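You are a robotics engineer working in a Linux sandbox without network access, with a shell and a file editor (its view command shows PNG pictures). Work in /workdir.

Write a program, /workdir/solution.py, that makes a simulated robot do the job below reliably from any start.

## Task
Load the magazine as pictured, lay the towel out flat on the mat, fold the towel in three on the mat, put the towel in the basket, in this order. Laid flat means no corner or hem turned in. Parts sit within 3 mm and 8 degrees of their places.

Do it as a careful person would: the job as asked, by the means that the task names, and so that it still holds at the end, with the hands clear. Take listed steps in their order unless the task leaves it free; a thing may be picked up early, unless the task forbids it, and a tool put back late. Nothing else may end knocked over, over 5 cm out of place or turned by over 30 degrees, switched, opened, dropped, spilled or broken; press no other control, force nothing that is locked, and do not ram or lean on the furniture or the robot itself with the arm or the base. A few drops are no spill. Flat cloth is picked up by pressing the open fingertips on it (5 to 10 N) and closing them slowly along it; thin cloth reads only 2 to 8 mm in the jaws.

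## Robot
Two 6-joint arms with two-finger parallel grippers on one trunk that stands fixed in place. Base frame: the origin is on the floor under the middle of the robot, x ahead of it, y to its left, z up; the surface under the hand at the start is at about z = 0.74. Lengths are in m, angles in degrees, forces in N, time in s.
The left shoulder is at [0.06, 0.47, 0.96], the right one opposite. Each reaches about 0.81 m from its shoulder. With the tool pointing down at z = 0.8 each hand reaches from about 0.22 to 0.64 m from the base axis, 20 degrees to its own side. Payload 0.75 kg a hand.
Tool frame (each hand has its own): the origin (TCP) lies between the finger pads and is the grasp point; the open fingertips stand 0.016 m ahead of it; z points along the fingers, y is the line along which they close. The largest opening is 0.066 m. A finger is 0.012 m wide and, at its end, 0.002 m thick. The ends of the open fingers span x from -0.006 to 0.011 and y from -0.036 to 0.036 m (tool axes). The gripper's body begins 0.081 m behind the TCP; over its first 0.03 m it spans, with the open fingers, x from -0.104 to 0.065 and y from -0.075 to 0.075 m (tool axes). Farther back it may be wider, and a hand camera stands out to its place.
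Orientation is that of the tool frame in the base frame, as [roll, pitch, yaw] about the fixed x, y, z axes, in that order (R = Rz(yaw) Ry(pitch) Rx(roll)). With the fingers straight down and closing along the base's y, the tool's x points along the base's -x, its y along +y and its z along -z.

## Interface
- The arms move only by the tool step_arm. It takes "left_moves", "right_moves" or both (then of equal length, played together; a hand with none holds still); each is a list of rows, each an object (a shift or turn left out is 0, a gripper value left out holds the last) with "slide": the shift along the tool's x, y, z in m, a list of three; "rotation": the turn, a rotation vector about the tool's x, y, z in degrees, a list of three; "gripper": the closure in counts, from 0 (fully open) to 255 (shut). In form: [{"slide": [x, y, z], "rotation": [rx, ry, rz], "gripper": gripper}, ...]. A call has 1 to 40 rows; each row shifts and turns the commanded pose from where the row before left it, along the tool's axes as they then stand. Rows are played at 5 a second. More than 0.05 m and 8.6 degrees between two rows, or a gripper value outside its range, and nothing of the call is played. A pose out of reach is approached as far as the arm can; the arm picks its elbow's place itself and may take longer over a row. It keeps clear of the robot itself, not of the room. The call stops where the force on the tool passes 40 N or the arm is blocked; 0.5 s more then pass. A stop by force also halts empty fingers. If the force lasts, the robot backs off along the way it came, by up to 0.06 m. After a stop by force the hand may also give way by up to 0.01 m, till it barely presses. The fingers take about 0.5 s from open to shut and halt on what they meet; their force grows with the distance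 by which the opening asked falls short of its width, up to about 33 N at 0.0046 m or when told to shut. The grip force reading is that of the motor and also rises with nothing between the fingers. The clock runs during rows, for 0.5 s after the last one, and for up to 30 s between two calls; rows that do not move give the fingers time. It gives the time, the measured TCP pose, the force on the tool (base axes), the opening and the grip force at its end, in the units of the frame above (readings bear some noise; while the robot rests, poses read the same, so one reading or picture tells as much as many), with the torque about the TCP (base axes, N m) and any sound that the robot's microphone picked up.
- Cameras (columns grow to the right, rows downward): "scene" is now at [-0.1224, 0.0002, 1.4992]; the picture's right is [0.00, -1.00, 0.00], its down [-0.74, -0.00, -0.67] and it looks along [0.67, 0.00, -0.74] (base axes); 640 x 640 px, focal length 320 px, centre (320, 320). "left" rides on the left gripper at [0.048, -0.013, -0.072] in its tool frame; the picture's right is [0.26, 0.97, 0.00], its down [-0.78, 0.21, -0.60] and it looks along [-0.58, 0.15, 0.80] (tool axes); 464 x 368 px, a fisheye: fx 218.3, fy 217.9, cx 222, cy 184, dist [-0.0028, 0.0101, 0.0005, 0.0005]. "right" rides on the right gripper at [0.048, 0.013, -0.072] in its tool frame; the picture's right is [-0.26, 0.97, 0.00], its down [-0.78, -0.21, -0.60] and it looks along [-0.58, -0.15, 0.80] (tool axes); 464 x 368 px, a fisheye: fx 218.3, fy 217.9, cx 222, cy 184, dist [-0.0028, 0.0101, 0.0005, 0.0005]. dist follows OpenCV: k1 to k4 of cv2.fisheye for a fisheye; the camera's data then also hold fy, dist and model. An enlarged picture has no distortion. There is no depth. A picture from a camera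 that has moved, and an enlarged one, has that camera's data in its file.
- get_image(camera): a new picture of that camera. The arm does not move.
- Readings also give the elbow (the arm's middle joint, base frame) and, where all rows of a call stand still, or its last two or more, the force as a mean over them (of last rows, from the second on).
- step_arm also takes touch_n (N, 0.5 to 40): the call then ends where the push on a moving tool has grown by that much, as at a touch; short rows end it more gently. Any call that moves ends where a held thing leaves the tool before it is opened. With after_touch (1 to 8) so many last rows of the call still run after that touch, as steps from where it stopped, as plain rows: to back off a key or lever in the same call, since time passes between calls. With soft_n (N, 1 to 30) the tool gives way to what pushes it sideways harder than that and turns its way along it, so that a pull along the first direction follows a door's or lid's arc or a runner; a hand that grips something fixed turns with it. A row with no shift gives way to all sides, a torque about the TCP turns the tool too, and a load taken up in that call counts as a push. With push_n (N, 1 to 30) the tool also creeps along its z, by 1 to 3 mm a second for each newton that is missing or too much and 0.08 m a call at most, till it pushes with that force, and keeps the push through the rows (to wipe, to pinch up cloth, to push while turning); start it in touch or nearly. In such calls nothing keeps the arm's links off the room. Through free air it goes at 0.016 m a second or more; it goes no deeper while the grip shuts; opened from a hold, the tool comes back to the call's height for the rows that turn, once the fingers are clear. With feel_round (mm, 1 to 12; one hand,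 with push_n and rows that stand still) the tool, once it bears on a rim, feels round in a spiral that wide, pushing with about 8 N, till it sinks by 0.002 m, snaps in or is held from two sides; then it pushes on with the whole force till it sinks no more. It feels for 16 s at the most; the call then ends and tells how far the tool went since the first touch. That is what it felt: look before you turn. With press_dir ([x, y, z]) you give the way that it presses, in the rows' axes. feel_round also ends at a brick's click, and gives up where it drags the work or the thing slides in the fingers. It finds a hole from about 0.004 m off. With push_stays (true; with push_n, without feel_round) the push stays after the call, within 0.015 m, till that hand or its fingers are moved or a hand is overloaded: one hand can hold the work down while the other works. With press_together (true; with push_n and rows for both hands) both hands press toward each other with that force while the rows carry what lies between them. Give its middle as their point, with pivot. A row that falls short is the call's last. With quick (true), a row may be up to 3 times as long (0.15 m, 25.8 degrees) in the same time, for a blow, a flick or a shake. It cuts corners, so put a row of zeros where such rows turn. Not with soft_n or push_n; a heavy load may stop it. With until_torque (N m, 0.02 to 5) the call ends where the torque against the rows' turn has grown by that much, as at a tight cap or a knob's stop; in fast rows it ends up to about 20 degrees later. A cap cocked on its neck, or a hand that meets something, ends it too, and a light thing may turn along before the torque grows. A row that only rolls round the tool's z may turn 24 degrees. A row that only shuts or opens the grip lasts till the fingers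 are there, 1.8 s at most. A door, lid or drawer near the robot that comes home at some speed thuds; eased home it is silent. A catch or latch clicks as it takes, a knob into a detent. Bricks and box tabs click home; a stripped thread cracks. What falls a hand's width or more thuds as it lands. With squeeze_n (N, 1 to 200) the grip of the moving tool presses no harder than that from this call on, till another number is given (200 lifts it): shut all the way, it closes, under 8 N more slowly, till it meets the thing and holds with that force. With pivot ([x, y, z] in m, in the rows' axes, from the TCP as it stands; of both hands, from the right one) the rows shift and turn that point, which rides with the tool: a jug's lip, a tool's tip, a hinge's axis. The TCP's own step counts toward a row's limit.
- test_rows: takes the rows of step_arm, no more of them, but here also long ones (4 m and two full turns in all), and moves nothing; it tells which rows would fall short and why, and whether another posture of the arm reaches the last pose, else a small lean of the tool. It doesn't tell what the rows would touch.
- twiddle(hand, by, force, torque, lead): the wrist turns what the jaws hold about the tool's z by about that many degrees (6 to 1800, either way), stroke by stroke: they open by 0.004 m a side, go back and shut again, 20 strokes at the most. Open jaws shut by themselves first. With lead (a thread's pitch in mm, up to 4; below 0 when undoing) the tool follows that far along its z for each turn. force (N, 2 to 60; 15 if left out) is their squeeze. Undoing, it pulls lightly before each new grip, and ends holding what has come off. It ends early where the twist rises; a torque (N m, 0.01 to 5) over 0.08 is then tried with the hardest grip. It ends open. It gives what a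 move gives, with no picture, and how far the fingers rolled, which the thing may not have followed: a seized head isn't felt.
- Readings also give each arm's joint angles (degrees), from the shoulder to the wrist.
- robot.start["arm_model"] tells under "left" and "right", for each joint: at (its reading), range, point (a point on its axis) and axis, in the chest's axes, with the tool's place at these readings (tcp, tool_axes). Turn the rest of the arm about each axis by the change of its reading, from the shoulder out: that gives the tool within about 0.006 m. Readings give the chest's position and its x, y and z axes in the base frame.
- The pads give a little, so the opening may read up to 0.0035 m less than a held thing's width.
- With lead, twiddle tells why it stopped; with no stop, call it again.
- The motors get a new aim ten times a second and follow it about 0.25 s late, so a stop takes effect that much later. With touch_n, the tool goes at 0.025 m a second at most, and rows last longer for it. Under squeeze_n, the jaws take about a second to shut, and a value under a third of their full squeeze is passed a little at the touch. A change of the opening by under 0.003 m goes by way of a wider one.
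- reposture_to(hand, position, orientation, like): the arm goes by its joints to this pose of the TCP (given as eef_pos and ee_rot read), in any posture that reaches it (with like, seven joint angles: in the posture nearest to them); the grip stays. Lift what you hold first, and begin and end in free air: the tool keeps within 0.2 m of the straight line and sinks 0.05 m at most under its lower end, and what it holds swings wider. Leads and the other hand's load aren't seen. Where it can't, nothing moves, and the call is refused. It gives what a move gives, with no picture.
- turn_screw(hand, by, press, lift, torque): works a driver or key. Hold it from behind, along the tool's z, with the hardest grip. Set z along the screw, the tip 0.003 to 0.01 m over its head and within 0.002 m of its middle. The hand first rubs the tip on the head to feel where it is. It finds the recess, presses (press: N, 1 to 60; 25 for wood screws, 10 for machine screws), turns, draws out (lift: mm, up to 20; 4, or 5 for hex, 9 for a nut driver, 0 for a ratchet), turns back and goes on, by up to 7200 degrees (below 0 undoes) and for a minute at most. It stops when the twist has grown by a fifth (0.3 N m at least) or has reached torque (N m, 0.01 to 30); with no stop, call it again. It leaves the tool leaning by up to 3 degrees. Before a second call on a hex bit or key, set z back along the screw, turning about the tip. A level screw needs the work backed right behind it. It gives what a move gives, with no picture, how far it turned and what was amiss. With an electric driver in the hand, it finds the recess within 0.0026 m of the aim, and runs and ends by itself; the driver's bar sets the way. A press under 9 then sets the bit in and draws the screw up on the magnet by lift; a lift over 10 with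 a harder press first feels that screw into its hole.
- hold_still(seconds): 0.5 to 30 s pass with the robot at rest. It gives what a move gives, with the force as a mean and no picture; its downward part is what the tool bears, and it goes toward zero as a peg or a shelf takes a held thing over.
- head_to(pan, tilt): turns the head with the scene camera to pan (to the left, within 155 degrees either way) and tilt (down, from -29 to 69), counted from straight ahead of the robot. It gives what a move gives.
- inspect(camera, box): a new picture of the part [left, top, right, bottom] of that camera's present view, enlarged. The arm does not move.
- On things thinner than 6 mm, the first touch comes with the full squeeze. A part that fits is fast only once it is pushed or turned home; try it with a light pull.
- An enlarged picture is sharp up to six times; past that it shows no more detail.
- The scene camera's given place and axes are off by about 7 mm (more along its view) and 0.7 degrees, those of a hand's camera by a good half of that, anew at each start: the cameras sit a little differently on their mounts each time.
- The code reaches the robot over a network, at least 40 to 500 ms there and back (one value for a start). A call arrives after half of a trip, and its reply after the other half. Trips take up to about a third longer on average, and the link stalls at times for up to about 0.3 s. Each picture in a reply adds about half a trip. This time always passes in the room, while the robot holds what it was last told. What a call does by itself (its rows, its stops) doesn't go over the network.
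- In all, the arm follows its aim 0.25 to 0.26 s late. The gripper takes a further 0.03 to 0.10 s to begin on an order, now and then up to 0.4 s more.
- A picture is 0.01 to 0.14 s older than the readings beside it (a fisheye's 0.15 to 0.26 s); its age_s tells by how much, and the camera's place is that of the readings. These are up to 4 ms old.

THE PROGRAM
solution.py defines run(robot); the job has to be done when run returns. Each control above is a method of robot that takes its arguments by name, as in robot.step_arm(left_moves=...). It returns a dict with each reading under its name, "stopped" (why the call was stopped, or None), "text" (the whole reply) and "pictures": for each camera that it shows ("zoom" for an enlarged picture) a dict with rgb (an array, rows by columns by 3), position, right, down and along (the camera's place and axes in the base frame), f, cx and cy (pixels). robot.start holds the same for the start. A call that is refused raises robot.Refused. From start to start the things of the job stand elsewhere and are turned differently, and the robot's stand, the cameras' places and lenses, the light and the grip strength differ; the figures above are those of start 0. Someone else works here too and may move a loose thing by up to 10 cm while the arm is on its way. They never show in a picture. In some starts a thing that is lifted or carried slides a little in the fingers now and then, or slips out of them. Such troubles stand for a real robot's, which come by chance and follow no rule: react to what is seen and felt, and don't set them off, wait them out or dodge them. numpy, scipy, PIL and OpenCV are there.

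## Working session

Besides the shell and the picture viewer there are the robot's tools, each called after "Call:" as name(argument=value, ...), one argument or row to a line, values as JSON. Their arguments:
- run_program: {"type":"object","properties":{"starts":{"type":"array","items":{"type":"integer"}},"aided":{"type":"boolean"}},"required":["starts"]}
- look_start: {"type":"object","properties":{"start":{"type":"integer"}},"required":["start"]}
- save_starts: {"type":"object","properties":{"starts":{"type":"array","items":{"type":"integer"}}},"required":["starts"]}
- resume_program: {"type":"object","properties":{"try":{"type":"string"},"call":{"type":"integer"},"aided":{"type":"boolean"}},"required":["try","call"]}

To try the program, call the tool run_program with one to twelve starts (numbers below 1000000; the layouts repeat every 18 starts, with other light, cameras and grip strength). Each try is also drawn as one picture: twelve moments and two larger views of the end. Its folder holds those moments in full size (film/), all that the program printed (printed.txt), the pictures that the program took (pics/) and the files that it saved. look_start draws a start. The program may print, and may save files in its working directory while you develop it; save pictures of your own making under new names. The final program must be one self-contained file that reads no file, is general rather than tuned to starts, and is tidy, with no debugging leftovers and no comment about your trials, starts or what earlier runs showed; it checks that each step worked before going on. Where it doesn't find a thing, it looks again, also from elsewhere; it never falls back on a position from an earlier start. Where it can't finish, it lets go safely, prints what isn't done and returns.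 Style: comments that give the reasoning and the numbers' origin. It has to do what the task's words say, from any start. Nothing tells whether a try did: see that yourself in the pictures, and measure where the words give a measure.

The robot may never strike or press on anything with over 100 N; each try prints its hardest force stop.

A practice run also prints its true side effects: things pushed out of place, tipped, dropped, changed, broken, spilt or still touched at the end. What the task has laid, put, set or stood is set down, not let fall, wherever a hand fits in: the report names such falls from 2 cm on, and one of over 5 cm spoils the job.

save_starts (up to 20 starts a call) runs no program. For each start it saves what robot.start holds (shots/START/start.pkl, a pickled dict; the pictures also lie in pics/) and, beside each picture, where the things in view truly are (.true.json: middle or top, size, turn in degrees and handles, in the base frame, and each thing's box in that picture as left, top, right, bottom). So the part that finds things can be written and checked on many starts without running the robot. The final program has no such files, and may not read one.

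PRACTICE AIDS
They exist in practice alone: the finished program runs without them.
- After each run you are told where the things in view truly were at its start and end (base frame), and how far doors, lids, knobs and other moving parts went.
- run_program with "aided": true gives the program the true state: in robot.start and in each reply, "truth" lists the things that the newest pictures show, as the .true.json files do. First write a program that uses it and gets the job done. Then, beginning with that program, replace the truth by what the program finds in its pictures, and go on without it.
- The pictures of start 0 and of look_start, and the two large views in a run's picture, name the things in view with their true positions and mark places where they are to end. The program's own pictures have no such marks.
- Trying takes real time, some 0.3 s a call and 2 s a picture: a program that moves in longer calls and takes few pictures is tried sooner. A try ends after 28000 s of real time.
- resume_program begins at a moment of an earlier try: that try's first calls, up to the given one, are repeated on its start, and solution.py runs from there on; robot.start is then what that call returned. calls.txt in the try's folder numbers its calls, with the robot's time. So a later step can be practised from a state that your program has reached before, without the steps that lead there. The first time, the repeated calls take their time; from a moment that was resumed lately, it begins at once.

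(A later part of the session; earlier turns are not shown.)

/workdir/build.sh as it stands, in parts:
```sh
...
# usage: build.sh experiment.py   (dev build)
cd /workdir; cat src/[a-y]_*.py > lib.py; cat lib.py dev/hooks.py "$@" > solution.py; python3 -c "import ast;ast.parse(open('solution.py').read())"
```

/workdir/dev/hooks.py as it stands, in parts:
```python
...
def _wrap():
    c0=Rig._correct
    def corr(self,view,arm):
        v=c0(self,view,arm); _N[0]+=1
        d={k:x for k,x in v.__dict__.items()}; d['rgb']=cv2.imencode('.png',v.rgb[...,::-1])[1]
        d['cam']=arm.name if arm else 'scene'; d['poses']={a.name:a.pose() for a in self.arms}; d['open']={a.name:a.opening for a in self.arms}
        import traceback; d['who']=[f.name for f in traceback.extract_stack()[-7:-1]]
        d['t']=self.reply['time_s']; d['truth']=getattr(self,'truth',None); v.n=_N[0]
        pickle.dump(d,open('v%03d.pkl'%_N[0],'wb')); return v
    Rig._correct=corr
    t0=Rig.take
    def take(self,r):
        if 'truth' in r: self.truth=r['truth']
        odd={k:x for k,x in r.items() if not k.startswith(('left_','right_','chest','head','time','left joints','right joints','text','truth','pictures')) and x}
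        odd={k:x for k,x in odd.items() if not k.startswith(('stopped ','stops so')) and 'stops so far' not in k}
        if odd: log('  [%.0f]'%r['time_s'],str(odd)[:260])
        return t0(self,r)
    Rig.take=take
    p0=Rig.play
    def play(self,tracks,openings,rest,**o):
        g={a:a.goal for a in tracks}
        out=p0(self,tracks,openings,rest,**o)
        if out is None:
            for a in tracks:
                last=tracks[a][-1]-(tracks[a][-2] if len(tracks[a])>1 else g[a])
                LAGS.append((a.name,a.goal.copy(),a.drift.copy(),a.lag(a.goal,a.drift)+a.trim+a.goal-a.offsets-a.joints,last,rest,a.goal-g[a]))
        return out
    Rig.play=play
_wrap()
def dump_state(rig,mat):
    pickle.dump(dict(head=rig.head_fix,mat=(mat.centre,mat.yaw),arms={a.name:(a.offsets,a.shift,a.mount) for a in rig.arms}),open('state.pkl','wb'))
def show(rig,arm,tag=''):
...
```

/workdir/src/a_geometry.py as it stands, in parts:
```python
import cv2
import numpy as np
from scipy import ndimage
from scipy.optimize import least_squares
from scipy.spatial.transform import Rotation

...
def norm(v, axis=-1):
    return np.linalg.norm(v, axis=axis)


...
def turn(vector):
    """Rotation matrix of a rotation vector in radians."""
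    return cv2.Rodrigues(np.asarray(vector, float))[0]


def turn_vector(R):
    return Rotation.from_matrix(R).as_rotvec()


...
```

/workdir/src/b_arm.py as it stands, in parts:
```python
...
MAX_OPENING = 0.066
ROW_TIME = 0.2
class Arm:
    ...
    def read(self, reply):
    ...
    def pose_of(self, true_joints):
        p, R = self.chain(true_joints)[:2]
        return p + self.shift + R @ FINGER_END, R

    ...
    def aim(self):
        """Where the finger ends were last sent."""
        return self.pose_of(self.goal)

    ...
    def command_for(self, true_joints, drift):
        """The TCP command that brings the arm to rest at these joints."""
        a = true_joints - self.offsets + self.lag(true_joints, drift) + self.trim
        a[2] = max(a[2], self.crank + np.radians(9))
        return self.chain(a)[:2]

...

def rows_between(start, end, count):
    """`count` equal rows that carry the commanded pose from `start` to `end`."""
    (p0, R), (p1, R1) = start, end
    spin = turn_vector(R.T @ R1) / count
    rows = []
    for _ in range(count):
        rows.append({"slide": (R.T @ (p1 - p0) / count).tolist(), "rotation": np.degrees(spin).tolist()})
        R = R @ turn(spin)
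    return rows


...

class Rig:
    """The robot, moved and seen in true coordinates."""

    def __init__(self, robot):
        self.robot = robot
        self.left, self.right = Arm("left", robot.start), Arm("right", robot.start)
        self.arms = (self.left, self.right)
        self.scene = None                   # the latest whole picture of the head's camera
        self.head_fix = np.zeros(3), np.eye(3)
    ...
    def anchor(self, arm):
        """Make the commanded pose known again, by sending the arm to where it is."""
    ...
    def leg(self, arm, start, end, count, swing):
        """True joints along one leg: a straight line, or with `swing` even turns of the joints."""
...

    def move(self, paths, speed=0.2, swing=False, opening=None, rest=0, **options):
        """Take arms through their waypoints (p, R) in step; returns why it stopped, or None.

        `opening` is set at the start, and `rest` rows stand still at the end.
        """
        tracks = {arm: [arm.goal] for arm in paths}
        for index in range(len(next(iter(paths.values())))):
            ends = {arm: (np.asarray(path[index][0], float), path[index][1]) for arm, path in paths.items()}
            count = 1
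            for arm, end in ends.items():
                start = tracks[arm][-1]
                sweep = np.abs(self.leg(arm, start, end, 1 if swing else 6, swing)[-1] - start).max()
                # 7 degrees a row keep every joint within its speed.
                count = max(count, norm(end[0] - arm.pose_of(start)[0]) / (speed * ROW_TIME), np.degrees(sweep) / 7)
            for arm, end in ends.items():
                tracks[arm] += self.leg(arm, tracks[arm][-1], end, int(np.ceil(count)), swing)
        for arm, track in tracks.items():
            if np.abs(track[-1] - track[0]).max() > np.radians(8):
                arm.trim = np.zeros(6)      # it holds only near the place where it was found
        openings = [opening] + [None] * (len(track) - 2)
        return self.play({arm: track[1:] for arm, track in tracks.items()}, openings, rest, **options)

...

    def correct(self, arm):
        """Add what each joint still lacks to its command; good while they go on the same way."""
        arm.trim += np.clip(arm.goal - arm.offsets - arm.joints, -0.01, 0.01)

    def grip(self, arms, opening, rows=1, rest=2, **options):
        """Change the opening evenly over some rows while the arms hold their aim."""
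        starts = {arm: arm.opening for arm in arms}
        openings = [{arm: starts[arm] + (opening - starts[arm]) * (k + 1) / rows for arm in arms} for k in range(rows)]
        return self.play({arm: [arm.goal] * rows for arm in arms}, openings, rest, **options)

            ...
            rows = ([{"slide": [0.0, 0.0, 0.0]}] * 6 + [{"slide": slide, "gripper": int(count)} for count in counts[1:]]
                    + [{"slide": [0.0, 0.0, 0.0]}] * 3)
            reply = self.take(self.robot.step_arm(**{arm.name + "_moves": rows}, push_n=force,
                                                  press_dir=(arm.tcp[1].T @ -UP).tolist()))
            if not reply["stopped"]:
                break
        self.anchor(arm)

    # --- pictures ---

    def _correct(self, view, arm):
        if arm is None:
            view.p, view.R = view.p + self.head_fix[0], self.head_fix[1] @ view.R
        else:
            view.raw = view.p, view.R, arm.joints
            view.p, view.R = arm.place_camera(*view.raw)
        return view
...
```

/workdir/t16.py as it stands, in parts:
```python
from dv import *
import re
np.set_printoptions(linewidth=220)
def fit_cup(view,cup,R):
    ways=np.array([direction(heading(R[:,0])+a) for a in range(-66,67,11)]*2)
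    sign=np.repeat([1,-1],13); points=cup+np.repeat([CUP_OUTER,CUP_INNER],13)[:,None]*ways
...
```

```bash
cd /workdir; cat src/e_magazine.py
```

```text
# ----------------------------------------------------------------------------
# Loading the magazine
# ----------------------------------------------------------------------------

# A tip is a short cylinder under a dome; the cover is a clear disc with a yellow rim and hub.
TIP_RADIUS, TIP_SHANK = 0.008, 0.015
TIP_HEIGHT = TIP_SHANK + TIP_RADIUS
COVER_RADIUS, HUB_RADIUS, HUB_HEIGHT, HOLE_RADIUS = 0.062, 0.0172, 0.020, 0.0057


def tip_outline(base, axis, eye):
    """Points and outward normals of a tip's outline as seen from `eye`, for one or many bases.
    The first 9 are on the dome, the next 9 on the foot, the last 6 on the sides."""
    base = np.asarray(base, float)[..., None, :]
    sight = unit(eye - base - TIP_SHANK / 2 * axis)
    side = unit(np.cross(axis, sight))
    angles = np.radians(np.linspace(10, 170, 9))[:, None]
    front = np.cross(side, axis) * np.where(sight @ axis < 0, -1, 1)[..., None]
    dome = np.cos(angles) * side + np.sin(angles) * np.cross(sight, side)
    foot = np.cos(angles) * side + np.sin(angles) * front
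    flanks = np.array([[-1], [1]] * 3) * side
    heights = TIP_SHANK * np.r_[[1] * 9, [0] * 9, 0.2, 0.2, 0.5, 0.5, 0.8, 0.8][:, None]
    points = base + heights * axis + TIP_RADIUS * np.concatenate([dome, foot, flanks], -2)
    return points, np.concatenate([dome, unit(np.cos(angles) * side - np.sin(angles) * np.cross(sight, side)), flanks], -2)


def tip_scores(view, bases, axis=UP):
    """How well a tip's outline fits the picture at each base, from 0 to 1: the colour must
    change across the outline all round, and be alike just outside it."""
    scale = view.f[0] / norm(bases.mean(0) - view.p)
    image = np.log(blur(view.rgb, max(0.0006 * scale, 0.7)) + 8)
    points, normals = tip_outline(bases, axis, view.p)
    pixels = view.project(points + 0.0045 * normals)
    inner, outer = (sample(image, view.project(points + step * normals)) for step in (-0.0015, 0.0015))
    step, beyond = norm(inner - outer), norm(sample(image, pixels) - outer)
    return (np.clip((step - beyond) / 0.25, -0.5, 1) * view.inside(pixels)).mean(-1)


def is_copper(view, base, axis=UP):
    points = base + np.linspace(0.3, 0.9, 7)[:, None] * TIP_HEIGHT * axis
    r, g, b = sample(blur(view.rgb, 1.5), view.project(points)).mean(0)
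    return r > 1.35 * b


def hidden_pixels(view, room, cover):
    """Mask of the picture's parts that show the magazine, the card or the cover's hub."""
    magazine, card = room.magazine, room.card
    plate = Rectangle(at_height(magazine.centre, PLATE_Z), magazine.yaw, [PLATE_SIDE] * 2).corners()
    circle = np.array([direction(a) for a in range(0, 360, 20)])
    foot = card.corners()[:2]
    solids = [np.vstack([plate, plate - 0.008 * UP]),
              np.vstack([magazine.centre + 0.06 * circle + z * UP for z in (-0.012, 0.011)]),
              np.vstack([foot, foot + CARD_HEIGHT * (UP + np.tan(CARD_LEAN) * card.axes[0])])]
    if cover is not None:
        solids.append(np.vstack([cover + HUB_RADIUS * circle + z * UP for z in (0, HUB_HEIGHT)]))
    mask = np.zeros(view.rgb.shape[:2], np.uint8)
    for solid in solids:
        cv2.fillConvexPoly(mask, cv2.convexHull(np.round(view.project(solid)).astype(np.int32)), 1)
    return mask


def find_tips(view, centre, half, hidden=None):
    """The upright tips on a square of the table, best first. None is sought in the mask `hidden`."""
    plan = Plan(centre, half, 0.002)
    bases = plan.grid(TABLE_Z)
    scores = tip_scores(view, bases.reshape(-1, 3)).reshape(plan.size, -1).astype(np.float32)
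    if hidden is not None:
        scores[sample(hidden, view.project(bases + TIP_SHANK * UP)) > 0] = 0
    tips = []
    while scores.max() > 0.66:
        cell = cv2.minMaxLoc(scores)[3]
        tips.append(Part(plan.points(cell, TABLE_Z), "plain" if is_copper(view, plan.points(cell, TABLE_Z)) else "coated"))
        cv2.circle(scores, cell, 7, 0, -1)
    return tips


def yellowness(rgb):
    r, g, b = np.moveaxis(blur(rgb, 0.8), -1, 0)
    return np.clip((np.minimum(r, 1.3 * g) - b) / (r + b + 30) - 2 * np.maximum(r - 1.5 * g, 0) / (r + 30), 0, 1)


def find_cover(view, centre, half, z=TABLE_Z):
    """The middle of the cover's underside on a level square, by its yellow rim and hub, or None."""
    plan = Plan(centre, half, 0.001)
    yellow = yellowness(view.rgb)
    radius = norm(np.dstack(np.meshgrid(*[np.arange(-70, 71) * plan.cell] * 2)))

    def mean(height, inner, outer):
        ring = ((radius >= inner) & (radius < outer)).astype(np.float32)
        return cv2.filter2D(plan.draw(view, z + height, yellow), -1, ring / ring.sum())

    rim = mean(0.003, COVER_RADIUS - 0.0015, COVER_RADIUS + 0.0015) - mean(0.003, COVER_RADIUS + 0.005, COVER_RADIUS + 0.008)
    _, score, _, cell = cv2.minMaxLoc(np.minimum(rim, mean(HUB_HEIGHT, 0.007, 0.013)))
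    return plan.points(cell, z) if score > 0.08 else None


YAWS = np.arange(-150, 91, 15)      # what the left wrist reaches all over its side


class Part:
    """A loose part that stands on its foot: a plain or a coated tip, or the cover."""

    def __init__(self, foot, kind):
        self.foot, self.kind, self.is_tip = foot, kind, kind != "cover"
        self.radius, self.height = (TIP_RADIUS, TIP_HEIGHT) if self.is_tip else (HUB_RADIUS, HUB_HEIGHT)

    def grip(self, lean):
        """From the foot to the finger ends. A tip is held as low as leaves the fingers' lower
        corners over the cup's rim when it is nearly home; the hub, clear of the cover's disc."""
        return ((0.010 if self.is_tip else 0.008) + 0.006 * abs(np.sin(np.radians(lean)))) * UP

    def locate(self, view, foot, reach, held=False):
        """The foot's place by the part's outline near `foot`, or None."""
        if self.is_tip:
            points, normals = tip_outline(foot, UP, view.p)
            used = np.r_[1:8, 10:17] if held else slice(None)       # the fingers hide the flanks
            shift, share = place_outline(view, points[used], normals[used], reach, False)
        else:
            # The hub's light top, against its hole and against the ground beyond it.
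            ways = np.array([direction(heading(foot - view.p) + a) for a in range(-180, 180, 15)])
            far = ways[9:16]
            shift, share = place_outline(view, foot + HUB_HEIGHT * UP + np.vstack([HOLE_RADIUS * ways, HUB_RADIUS * far]),
                                         np.vstack([ways, -far]), reach, True)
        return foot + shift if share > 0.45 else None

    def carrying(self, magazine, goal, yaws, lean):
        """The hand's poses that carry the part to over its place: low, so that it has little
        way to fall, and round the pin."""
        centre = magazine.centre
        distance, first = norm((self.foot - centre)[:2]), heading(self.foot - centre)
        # 1 cm over standing tips; then 7 mm over those in their cups, or over the pin.
        low = max(TABLE_Z + TIP_HEIGHT + 0.010, self.foot[2] + 0.015)
        high, rise = (CUP_FLOOR_Z + TIP_HEIGHT + 0.007, 0.09) if self.is_tip else (PIN_Z + 0.007, 0.09)
        feet = [at_height(self.foot, low)]
        if distance > rise + (0.03 if self.is_tip else 0.07):
            feet.append(at_height(centre + (rise + (0.02 if self.is_tip else 0.06)) * direction(first), low))
        if not self.is_tip:
            feet.append(at_height(feet[-1], CUP_FLOOR_Z + TIP_HEIGHT))
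        feet.append(at_height(centre + min(distance, rise) * direction(first), high))
        swing = wrap(heading(goal - centre) - first)
        if self.is_tip and abs(swing) > 60:
            feet.append(at_height(centre + 0.055 * direction(first + swing / 2), high))
        feet = np.array(feet + [at_height(goal, high)])
        way = np.r_[0, np.cumsum(norm(np.diff(feet, axis=0)) + 1e-6)]
        return [(foot + self.grip(lean), pointing(np.interp(gone, [0, way[-1]], yaws), lean)) for foot, gone in zip(feet, way)]


def fit_cup(view, cup, R):
    """A cup's place by those edges that a hand over it, with axes R, leaves in sight; or None."""
    ways = np.array([direction(heading(R[:, 0]) + a) for a in range(-66, 67, 11)] * 2)
    outward = np.repeat([1, -1], 13)
    points = cup + np.repeat([CUP_OUTER, CUP_INNER], 13)[:, None] * ways
    # A wall that faces the camera is bounded by its foot, any other by its rim.
    points[:, 2] = np.where(np.sum((view.p - points) * ways, 1) * outward > 0, CUP_FLOOR_Z + 0.0005, CUP_RIM_Z - 0.001)
    shift, share = place_outline(view, points, outward[:, None] * ways, 0.006, True)
    return cup + shift if share > 0.6 else None


class Loader:
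    """Loads the magazine with the left hand as its card shows: the plain (copper) tips into
    the black cups, the coated (grey) ones into the blue cups, then the cover onto the pin."""

    def __init__(self, rig, room):
        self.rig, self.room, self.arm, self.magazine = rig, room, rig.left, room.magazine
        self.filled, self.tips, self.cover = set(), [], None
        self.shifts = []            # where the hand's camera saw cups, against the head's
        self.failures = []          # (foot, yaw) of the attempts that came to nothing

    def free_cups(self, kind):
        """Farthest first: the near ones leave most freedom for tips that are awkward to take."""
        cups = [k for k in range(CUP_COUNT) if k not in self.filled and self.magazine.blue[k] == (kind == "coated")]
        return sorted(cups, key=lambda k: -norm(self.magazine.cups[k] - self.arm.shoulder))

    def note_obstacles(self):
        feet = [tip.foot for tip in self.tips] + [self.magazine.cups[k] for k in self.filled]
        self.room.posts = [(foot, TIP_RADIUS, foot[2] + TIP_HEIGHT, TIP_RADIUS) for foot in feet]
        if self.cover is not None:
            foot = self.cover.foot
            self.room.posts += [(foot, HUB_RADIUS, foot[2] + HUB_HEIGHT, 0), (foot, COVER_RADIUS + 0.002, foot[2] + 0.006, 0)]

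    def survey(self):
        """Find the loose parts anew: with the head, and behind the magazine with the hand."""
        rig, room, arm = self.rig, self.room, self.arm
        withdraw(rig, room, arm)
        middle = room.mat.centre + [0.02, 0.42, 0]
        view = rig.look_over(middle, 0.32)
        cover = find_cover(view, middle, 0.4)
        self.cover = None if cover is None else Part(cover, "cover")
        found = find_tips(view, middle, 0.34, hidden_pixels(view, room, cover))
        wanted = {kind: len(self.free_cups(kind)) for kind in ("plain", "coated")}

        def best(kind):
            return [tip for tip in found if tip.kind == kind][:wanted[kind]]

        self.tips = best("plain") + best("coated")
        self.note_obstacles()
        if len(self.tips) < sum(wanted.values()):
            p = at_height(self.magazine.centre, TABLE_Z + 0.17)
            travel(rig, room, arm, p, arm.leaned_out(p, pointing(0, 22)), MAX_OPENING)
            behind = self.magazine.centre + [0.08, 0.02, 0]
            view = rig.close_up(arm, behind, 0.16)
            found += [tip for tip in find_tips(view, behind, 0.12, hidden_pixels(view, room, cover))
                      if all(norm(tip.foot - other.foot) > 0.014 for other in found)]
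            self.tips = best("plain") + best("coated")
            self.note_obstacles()

    def stances(self, part, foot, lean, spare):
        """The yaws, each with a cost, at which the hand fits round the part at this foot."""
        arm, p, outward = self.arm, foot + part.grip(lean), heading(foot - self.arm.shoulder)
        found = []
        for yaw in YAWS:
            R = pointing(yaw, lean)
            if all(arm.reaches(p + step, R) for step in (0.008 * direction(outward), 0.035 * UP)):
                free = self.room.clearance(p, R, 2 * part.radius + spare, skip=part.foot)
                if free > 0.002:
                    # Narrow gaps count against a yaw, and so does a nearly straight wrist, which turns wildly.
                    straight = max(15 - np.degrees(abs(arm.solve(p, R)[4])), 0)
                    failed = sum(norm(foot - other) < 0.01 and abs(yaw - tried) < 20 for other, tried in self.failures)
                    found.append((abs(wrap(yaw - outward)) + 8000 * max(0.008 - free, 0) + 5 * straight + 80 * failed, yaw))
        return found

    def plan(self, part, goal):
        """The hand's yaws at the part and at its place, and its lean, which has to be the same at
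        both; None if there are none. Upright fingers that face away from the shoulder are best."""
        for lean in sorted(range(-24, 37, 4), key=lambda lean: abs(lean) + 10 * (lean < 0)):
            places = self.stances(part, goal, lean, 0.008)
            picks = self.stances(part, part.foot, lean, 0.014) if places else []
            pairs = sorted((cost + other + abs(pick - place) / 2, pick, place) for cost, pick in picks for other, place in places)
            for _, *yaws in pairs[:8]:
                joints = self.arm.solve(part.foot + part.grip(lean), pointing(yaws[0], lean))
                if self.room.passable(self.arm, joints, part.carrying(self.magazine, goal, yaws, lean), 2 * part.radius, part.foot):
                    return yaws, lean
        return None

    def holds(self, part):
        """The jaws read up to 3.5 mm less than what they hold (robot's data)."""
        return abs(self.arm.opening - 2 * part.radius + 0.0015) < 0.003

    def pick(self, part, yaw, lean):
        """Look at the part from just over it, take it and lift it 15 mm. Returns its foot in
        the tool's axes, or None if it is not there or not held."""
        rig, arm, grip = self.rig, self.arm, part.grip(lean)
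        travel(rig, self.room, arm, part.foot + (part.height + 0.014) * UP, pointing(yaw, lean), min(2 * part.radius + 0.028, MAX_OPENING))
        view = rig.close_up(arm, part.foot + 0.01 * UP, part.radius + 0.022)
        if part.is_tip:
            seen = [tip.foot for tip in find_tips(view, part.foot, 0.012) if tip.kind == part.kind]
            foot = part.locate(view, seen[0], 0.002) if seen else None
        else:
            foot = part.locate(view, part.foot, 0.01)
        if foot is None:
            return None
        part.foot = foot
        rig.go(arm, foot + grip + 0.012 * UP, speed=0.06, opening=2 * part.radius + 0.014)
        rig.correct(arm)
        rig.go(arm, foot + grip, speed=0.04)
        if abs((arm.pose()[0] - foot - grip)[2]) > 0.0015:
            # The first correction can overshoot; the second starts from a settled arm.
            rig.correct(arm)
            rig.go(arm, foot + grip + 0.012 * UP, speed=0.06)
            rig.go(arm, foot + grip, speed=0.04)
        p, R = arm.pose()
        held = R.T @ (foot - p) * [1, 0, 1]         # the jaws centre it between them
        rig.grip([arm], 0.0, rest=3)
        if self.holds(part):
            rig.go(arm, foot + grip + 0.015 * UP, speed=0.08, rest=1)
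            p, R = arm.pose()
            seen = part.locate(rig.close_up(arm, p + R @ held + 0.01 * UP, part.radius + 0.022), p + R @ held, 0.005, held=True)
            if self.holds(part):
                return held if seen is None else R.T @ (seen - p)
        self.let_go(part)
        return None

    def let_go(self, part):
        rig, arm = self.rig, self.arm
        above = arm.aim()[0] + 0.025 * UP
        rig.grip([arm], 2 * part.radius + 0.009, rest=1)
        # The robot stops once when it notices that the part stays behind.
        if rig.go(arm, above, speed=0.06):
            rig.go(arm, above, speed=0.06)

    def insert(self, part, held, goal, mouth):
        """Lower the held part's foot through the height `mouth` to `goal`; True once it is in."""
        rig, arm = self.rig, self.arm
        hand = goal - arm.aim()[1] @ held
        # A part that has caught stays at the mouth; one that is halfway is as good as in.
        slack = min((mouth - goal[2]) / 2, 0.006)

        def short_by(z):
            p, R = arm.pose()
            return (p + R @ held)[2] - z

        for z in (mouth + 0.011, mouth + 0.003):
            rig.go(arm, hand + (z - goal[2]) * UP, speed=0.04)
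            rig.correct(arm)
        # In steps of about 1 cm, so that a part that has caught is pressed with a few newtons only.
        for z in np.linspace(mouth, goal[2], int(round((mouth - goal[2]) / 0.012)) + 1)[1:]:
            if rig.go(arm, hand + (z - goal[2]) * UP, speed=0.025) or short_by(z) > slack:
                rig.take(rig.robot.step_arm(left_moves=[{"slide": [0.0, 0.0, 0.0]}] * 3, push_n=8, feel_round=4,
                                            press_dir=(arm.tcp[1].T @ -UP).tolist()))
                rig.anchor(arm)
                break
        return short_by(goal[2]) < slack

    def move(self, part, goal, yaws, lean):
        """Take a part to its place; True if it was let go there."""
        rig, arm = self.rig, self.arm
        self.failures.append((part.foot, yaws[0]))      # of no account once the part has left that place
        held = self.pick(part, yaws[0], lean)
        if held is None:
            return False
        path = part.carrying(self.magazine, goal, yaws, lean)
        stopped = rig.move({arm: path}, speed=0.15, rest=1)
        for _ in range(3):
            if stopped or not self.holds(part):
                break
            if part.is_tip:
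                cup = fit_cup(rig.close_up(arm, goal + 0.02 * UP, 0.032), goal, arm.pose()[1])
                if cup is not None:
                    self.shifts.append(cup - goal)
            shift = self.shifts[-1] if part.is_tip and cup is not None else np.median(self.shifts or [np.zeros(3)], axis=0)
            # A tip goes as deep as leaves the fingers over the rim; the last millimetres it settles by itself.
            spare = max(0.0015 + (part.grip(lean) + path[-1][1] @ held)[2], 0.0005) if part.is_tip else 0
            if self.insert(part, held, goal + shift + spare * UP, CUP_RIM_Z if part.is_tip else PIN_Z):
                arrived = self.holds(part)
                self.let_go(part)
                return arrived
            stopped = rig.move({arm: path[-1:]}, speed=0.05, rest=1)
        if self.holds(part):
            # It would not go in: back to where it stood, to be taken anew.
            rig.move({arm: path[::-1] + [(part.foot - path[0][1] @ held, path[0][1])]}, speed=0.06)
        self.let_go(part)
        return False

    def load(self, kind):
        """Fill the free cups for one kind of tip."""
        for _ in range(16):
            cups = self.free_cups(kind)
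            if not cups:
                return
            tips = sorted((tip for tip in self.tips if tip.kind == kind), key=lambda tip: -norm(tip.foot - self.arm.shoulder))
            jobs = ((tip, k, self.plan(tip, self.magazine.cups[k])) for k in cups for tip in tips)
            tip, k, plan = next((job for job in jobs if job[2]), (None, None, None))
            if plan and self.move(tip, self.magazine.cups[k], *plan):
                self.filled.add(k)
                self.tips.remove(tip)
                self.note_obstacles()
            else:
                self.survey()
        raise Trouble("not all %s tips are in the magazine" % kind)

    def close(self):
        """Put the cover on, and see that it lies on the post."""
        goal = at_height(self.magazine.centre, POST_Z)
        for _ in range(4):
            plan = self.cover and self.plan(self.cover, goal)
            if plan and self.move(self.cover, goal, *plan):
                self.cover.foot = goal
                self.note_obstacles()
            withdraw(self.rig, self.room, self.arm)
            seen = find_cover(self.rig.look_over(goal, 0.1), goal, 0.09, POST_Z)
            if seen is not None and norm(seen - goal) < 0.005:
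                return
            self.survey()
        raise Trouble("the cover is not on the magazine")

    def run(self):
        self.survey()
        self.load("plain")
        self.load("coated")
        self.close()
```

```bash
cd /workdir; cp src/f_towel.py dev/f_old.py; python3 - <<'E'
import re
s=open('src/b_arm.py').read()
a=s.index("    def move(self, paths"); b=s.index("    def correct(self, arm)")
s=s[:a]+'''    def move(self, paths, speed=0.2, swing=False, opening=None, rows=0, rest=0, persist=False):
        """Take arms through their waypoints (p, R) in step; returns why it stopped, or None.

        `opening` is set at the start, or evenly along the way if each leg is to last at least
        `rows`. `rest` rows stand still at the end.
        """
        tracks = {arm: [arm.goal] for arm in paths}
        for index in range(len(next(iter(paths.values())))):
            ends = {arm: (np.asarray(path[index][0], float), path[index][1]) for arm, path in paths.items()}
            count = max(rows, 1)
            for arm, end in ends.items():
                start = tracks[arm][-1]
                sweep = np.abs(self.leg(arm, start, end, 1 if swing else 6, swing)[-1] - start).max()
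                # 7 degrees a row keep every joint within its speed.
                count = max(count, norm(end[0] - arm.pose_of(start)[0]) / (speed * ROW_TIME), np.degrees(sweep) / 7)
            for arm, end in ends.items():
                tracks[arm] += self.leg(arm, tracks[arm][-1], end, int(np.ceil(count)), swing)
        for arm, track in tracks.items():
            if np.abs(track[-1] - track[0]).max() > np.radians(8):
                arm.trim = np.zeros(6)      # it holds only near the place where it was found
        shares = np.linspace(0, 1, len(track))[1:] if rows else np.ones(len(track) - 1)
        steps = [{arm: (track[k + 1], None if opening is None else arm.opening + share * (opening - arm.opening))
                  for arm, track in tracks.items()} for k, share in enumerate(shares)]
        return self.play(steps + steps[-1:] * rest, persist)

    def go(self, arm, p, R=None, **options):
        return self.move({arm: [(p, arm.aim()[1] if R is None else R)]}, **options)

    def grip(self, arm, opening, rest):
        return self.play([{arm: (arm.goal, opening)}] * (1 + rest))

    def play(self, steps, persist=False):
        """Turn steps {arm: (true joints, opening)} into rows, with an allowance for each joint's
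        friction, and play them. The robot stops whenever something slips from between the
        fingers; with `persist`, as for cloth, the rest is played all the same."""
        arms, lines = list(steps[0]), []
        now = {arm: (arm.command, arm.goal, arm.drift) for arm in arms}
        for index, step in enumerate(steps):
            following, parts = {}, 1
            for arm, (joints, _) in step.items():
                command, goal, drift = now[arm]
                # A joint counts as having turned round after a quarter of a degree.
                drift = np.clip(drift + np.degrees(joints - goal) / 0.125, -1, 1)
                target = arm.command_for(joints, drift)
                following[arm] = target, joints, drift
                parts = max(parts, norm(target[0] - command[0]) / 0.049,
                            np.degrees(norm(turn_vector(command[1].T @ target[1]))) / 8.4)
            rows = [rows_between(now[arm][0], following[arm][0], int(np.ceil(parts)), step[arm][1]) for arm in arms]
            lines += [(index, following, line) for line in zip(*rows)]
            now = following
        size = int(np.ceil(len(lines) / np.ceil(len(lines) / 40)))
        for first in range(0, len(lines), size):
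            call = lines[first:first + size]
            reply = self.take(self.robot.step_arm(**{arm.name + "_moves": [line[2][k] for line in call] for k, arm in enumerate(arms)}))
            reason = reply["stopped"] or next((text for key, text in reply.items() if "short" in key), None)
            slip = re.search(r"row (\\d+).*left the tool", reason or "")
            if persist and slip:
                index, reached, _ = call[min(int(slip[1]), len(call)) - 1]
                for arm in arms:
                    arm.command, (_, arm.goal, arm.drift) = arm.tcp, reached[arm]
                return self.play(steps[index + 1:] or steps[-1:], persist)
            if reason:
                for arm in arms:
                    self.anchor(arm)
                return reason
        for arm in arms:
            arm.command, arm.goal, arm.drift = now[arm]
        return None

'''+s[b:]
a=s.index("    def grip(self, arms, opening, rows=1"); b=s.index("    # --- pictures ---")
s=s[:a]+s[b:]
a=s.index("def rows_between"); b=s.index("class Rig:")
s=s[:a]+'''def rows_between(start, end, count, opening):
    """`count` equal rows that carry the commanded pose from `start` to `end`."""
    (p0, R), (p1, R1) = start, end
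    spin = turn_vector(R.T @ R1) / count
    grip = {} if opening is None else {"gripper": int(np.clip(round(255 * (1 - opening / MAX_OPENING)), 0, 255))}
    rows = []
    for _ in range(count):
        # Rounded, so that a row which is meant to stand still does.
        rows.append({"slide": (R.T @ (p1 - p0) / count).round(7).tolist(), "rotation": np.degrees(spin).round(5).tolist(), **grip})
        R = R @ turn(spin)
    return rows


'''+s[b:]
open('src/b_arm.py','w').write(s)
s=open('src/a_geometry.py').read()
s=s.replace("import cv2\n","import re\n\nimport cv2\n").replace("from scipy.spatial.transform","from scipy.spatial.distance import cdist\nfrom scipy.spatial.transform")
open('src/a_geometry.py','w').write(s)
s=open('src/e_magazine.py').read()
s=s.replace("rig.grip([arm], 0.0, rest=3)","rig.grip(arm, 0.0, rest=3)").replace("rig.grip([arm], 2 * part.radius + 0.009, rest=1)","rig.grip(arm, 2 * part.radius + 0.009, rest=1)")
open('src/e_magazine.py','w').write(s)
s=open('dev/hooks.py').read()
a=s.index("    p0=Rig.play"); b=s.index("_wrap()\ndef dump")
s=s[:a]+s[b:]
open('dev/hooks.py','w').write(s)
E
grep -n "closure\|\.grip(\[\|\.play(\|\.grip(self\|rig\.grip\|touch_n\|squeeze" src/*.py | grep -v "^src/f_"; sed -n 95,206p src/c_calibration.py
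```

```text
src/b_arm.py:238:        return self.play(steps + steps[-1:] * rest, persist)
src/b_arm.py:244:        return self.play([{arm: (arm.goal, opening)}] * (1 + rest))
src/b_arm.py:275:                return self.play(steps[index + 1:] or steps[-1:], persist)
src/c_calibration.py:181:                rig.grip([arm], opening, rest=3)
src/e_magazine.py:265:        rig.grip(arm, 0.0, rest=3)
src/e_magazine.py:278:        rig.grip(arm, 2 * part.radius + 0.009, rest=1)
    right size. From here on the mat defines the coordinates."""
    for pan, tilt in ((0, 52), (-8, 46), (8, 58)):
        rig.take(rig.robot.head_to(pan=pan, tilt=tilt))
        mat = find_mat(rig.look())
        if mat is None:
            continue
        view = rig.look_over(mat.centre, 0.22)
        fit = fit_camera_to_mat(view, mat)
        if fit is not None:
            rig.head_fix = fit[0] - view.p, fit[1] @ view.R.T
            rig.look()
            return mat
    raise Trouble("the mat was not found")


def finger_end_bearings(view, arm):
    """Rays to the short near edge of each finger's end, seen dark against the mat, with the
    edges' places in the tool's axes. The end is 12 mm wide and 2 mm thick (robot's data)."""
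    green = blur(view.rgb[..., 1], 0.7)
    threshold = (np.percentile(green, 80) + np.percentile(green, 10)) / 2
    fine = cv2.resize(green, None, fx=4, fy=4, interpolation=cv2.INTER_CUBIC)
    pixels = (np.vstack(outlines(fine < threshold)) + 0.5) / 4 - 0.5
    tcp, R = arm.tcp
    eye, rays = R.T @ (view.raw[0] - tcp), view.bearings(pixels) @ (R.T @ view.raw[1]).T
    points = eye + rays * ((FINGER_END[2] - eye[2]) / rays[:, 2])[:, None]
    found = []
    for sign in (-1, 1):
        edge = FINGER_END + [0.0058, sign * (arm.opening / 2 + 0.001), 0]
        near = np.flatnonzero((np.abs(points[:, 1] - edge[1]) < 0.011) & (np.abs(points[:, 0] - edge[0]) < 0.016))
        if len(near) == 0:
            return []
        top = near[points[near, 0] > points[near, 0].max() - 0.0004]
        if np.ptp(points[top, 1]) > 0.004:
            return []
        middle = [points[top, 0].mean(), (points[top, 1].min() + points[top, 1].max()) / 2, FINGER_END[2]]
        found.append((unit(view.raw[1].T @ R @ (middle - eye)), view.raw[1].T @ (tcp + R @ edge - view.raw[0])))
    return found


def calibrate_arm(rig, arm, mat):
    """Fit the joints' offsets and the camera's mount to views of the mat and of the fingers."""
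    s = arm.side
    sightings, fingers = [], []

    def sight():
        view = rig.look(arm)
        fit = fit_camera_to_mat(view, mat)
        if fit is not None:
            sightings.append((view.raw, fit[2], fit[3]))

    def misses(x):
        errors = x[:6], x[6:9], x[9:]
        parts = [off_the_sides(rays, *arm.place_camera(*raw, errors), mat)[np.arange(len(rays)), sides] * 218
                 for raw, rays, sides in sightings]
        return parts, [(unit(turn(x[12:]).T @ (edge - x[9:12])) - ray) * 218 for ray, edge in fingers]

    def solve():
        # The priors are the sizes of the errors that the robot's data give.
        spread = np.r_[np.radians([2, 1.5, 1.5, 4, 4, 4]), 0.008, 0.008, 0.002, [0.005] * 3, [0.008] * 3]
        x = np.r_[arm.offsets, arm.shift, arm.mount]
        for tolerance in (5, 0.5):
            def residuals(x):
                edges, ends = misses(x)
                return np.concatenate([0.5 * robust(e / tolerance) for e in edges] + [e / 0.1 for e in ends] + [x / spread])
            x = least_squares(residuals, x, method="lm").x
        arm.goal = arm.goal + x[:6] - arm.offsets
        arm.offsets, arm.shift, arm.mount = x[:6], x[6:9], x[9:]
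        return np.median(np.abs(np.concatenate(misses(x)[0])))

    # Stations over the robot's half of the mat, clear of the card behind it. They spread over
    # reach, height and the turn of the wrist: x and y from the mat's middle, z, yaw, lean, roll.
    stations = [(-0.14, 0.08, 0.87, -10, 0, 0), (-0.08, 0.06, 0.80, -30, 0, 0), (-0.10, 0.05, 0.97, 20, 5, 12),
                (-0.08, 0.24, 0.98, -75, -5, -10), (-0.03, 0.22, 0.90, -85, 0, 0), (-0.19, 0.12, 0.90, -15, 15, -12),
                (-0.12, 0.14, 1.02, -50, -12, 10), (-0.08, 0.12, 0.89, -110, 0, 0), (-0.14, 0.2, 1.05, -30, 5, 0),
                (-0.12, 0.1, 0.94, 40, 0, 0)]
    for x, y, z, yaw, lean, roll in stations:
        p = at_height(mat.centre + [x, s * y, 0], z)
        R = arm.leaned_out(p, pointing(s * yaw, lean) @ turn([np.radians(s * roll), 0, 0]))
        if R is None:
            continue
        rig.go(arm, p, R, swing=True, speed=0.25, opening=0.05, rest=2)
        if z > 0.85:
            sight()
        else:
            # Low over the mat, both finger ends stand out against it.
            for opening in (0.06, 0.025):
                rig.grip([arm], opening, rest=3)
                fingers += finger_end_bearings(rig.enlarge([110, 60, 334, 284], arm), arm)
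        if len(sightings) >= 7:
            break
    if len(sightings) < 4 or len(fingers) < 2 or solve() > 0.6:
        raise Trouble("the %s arm could not be calibrated" % arm.name)


def parked(arm):
    """A pose high up at the side, where an arm hides nothing of the table from the head."""
    return np.array([0.22, arm.side * 0.57, 1.08]), pointing(0)


def park(rig, *arms):
    rig.move({arm: [parked(arm)] for arm in arms}, swing=True, speed=0.25)


def calibrate(rig):
    for arm in rig.arms:
        rig.anchor(arm)
    park(rig, *rig.arms)
    mat = calibrate_head(rig)
    for arm in rig.arms:
        calibrate_arm(rig, arm, mat)
        park(rig, arm)
    return mat
```

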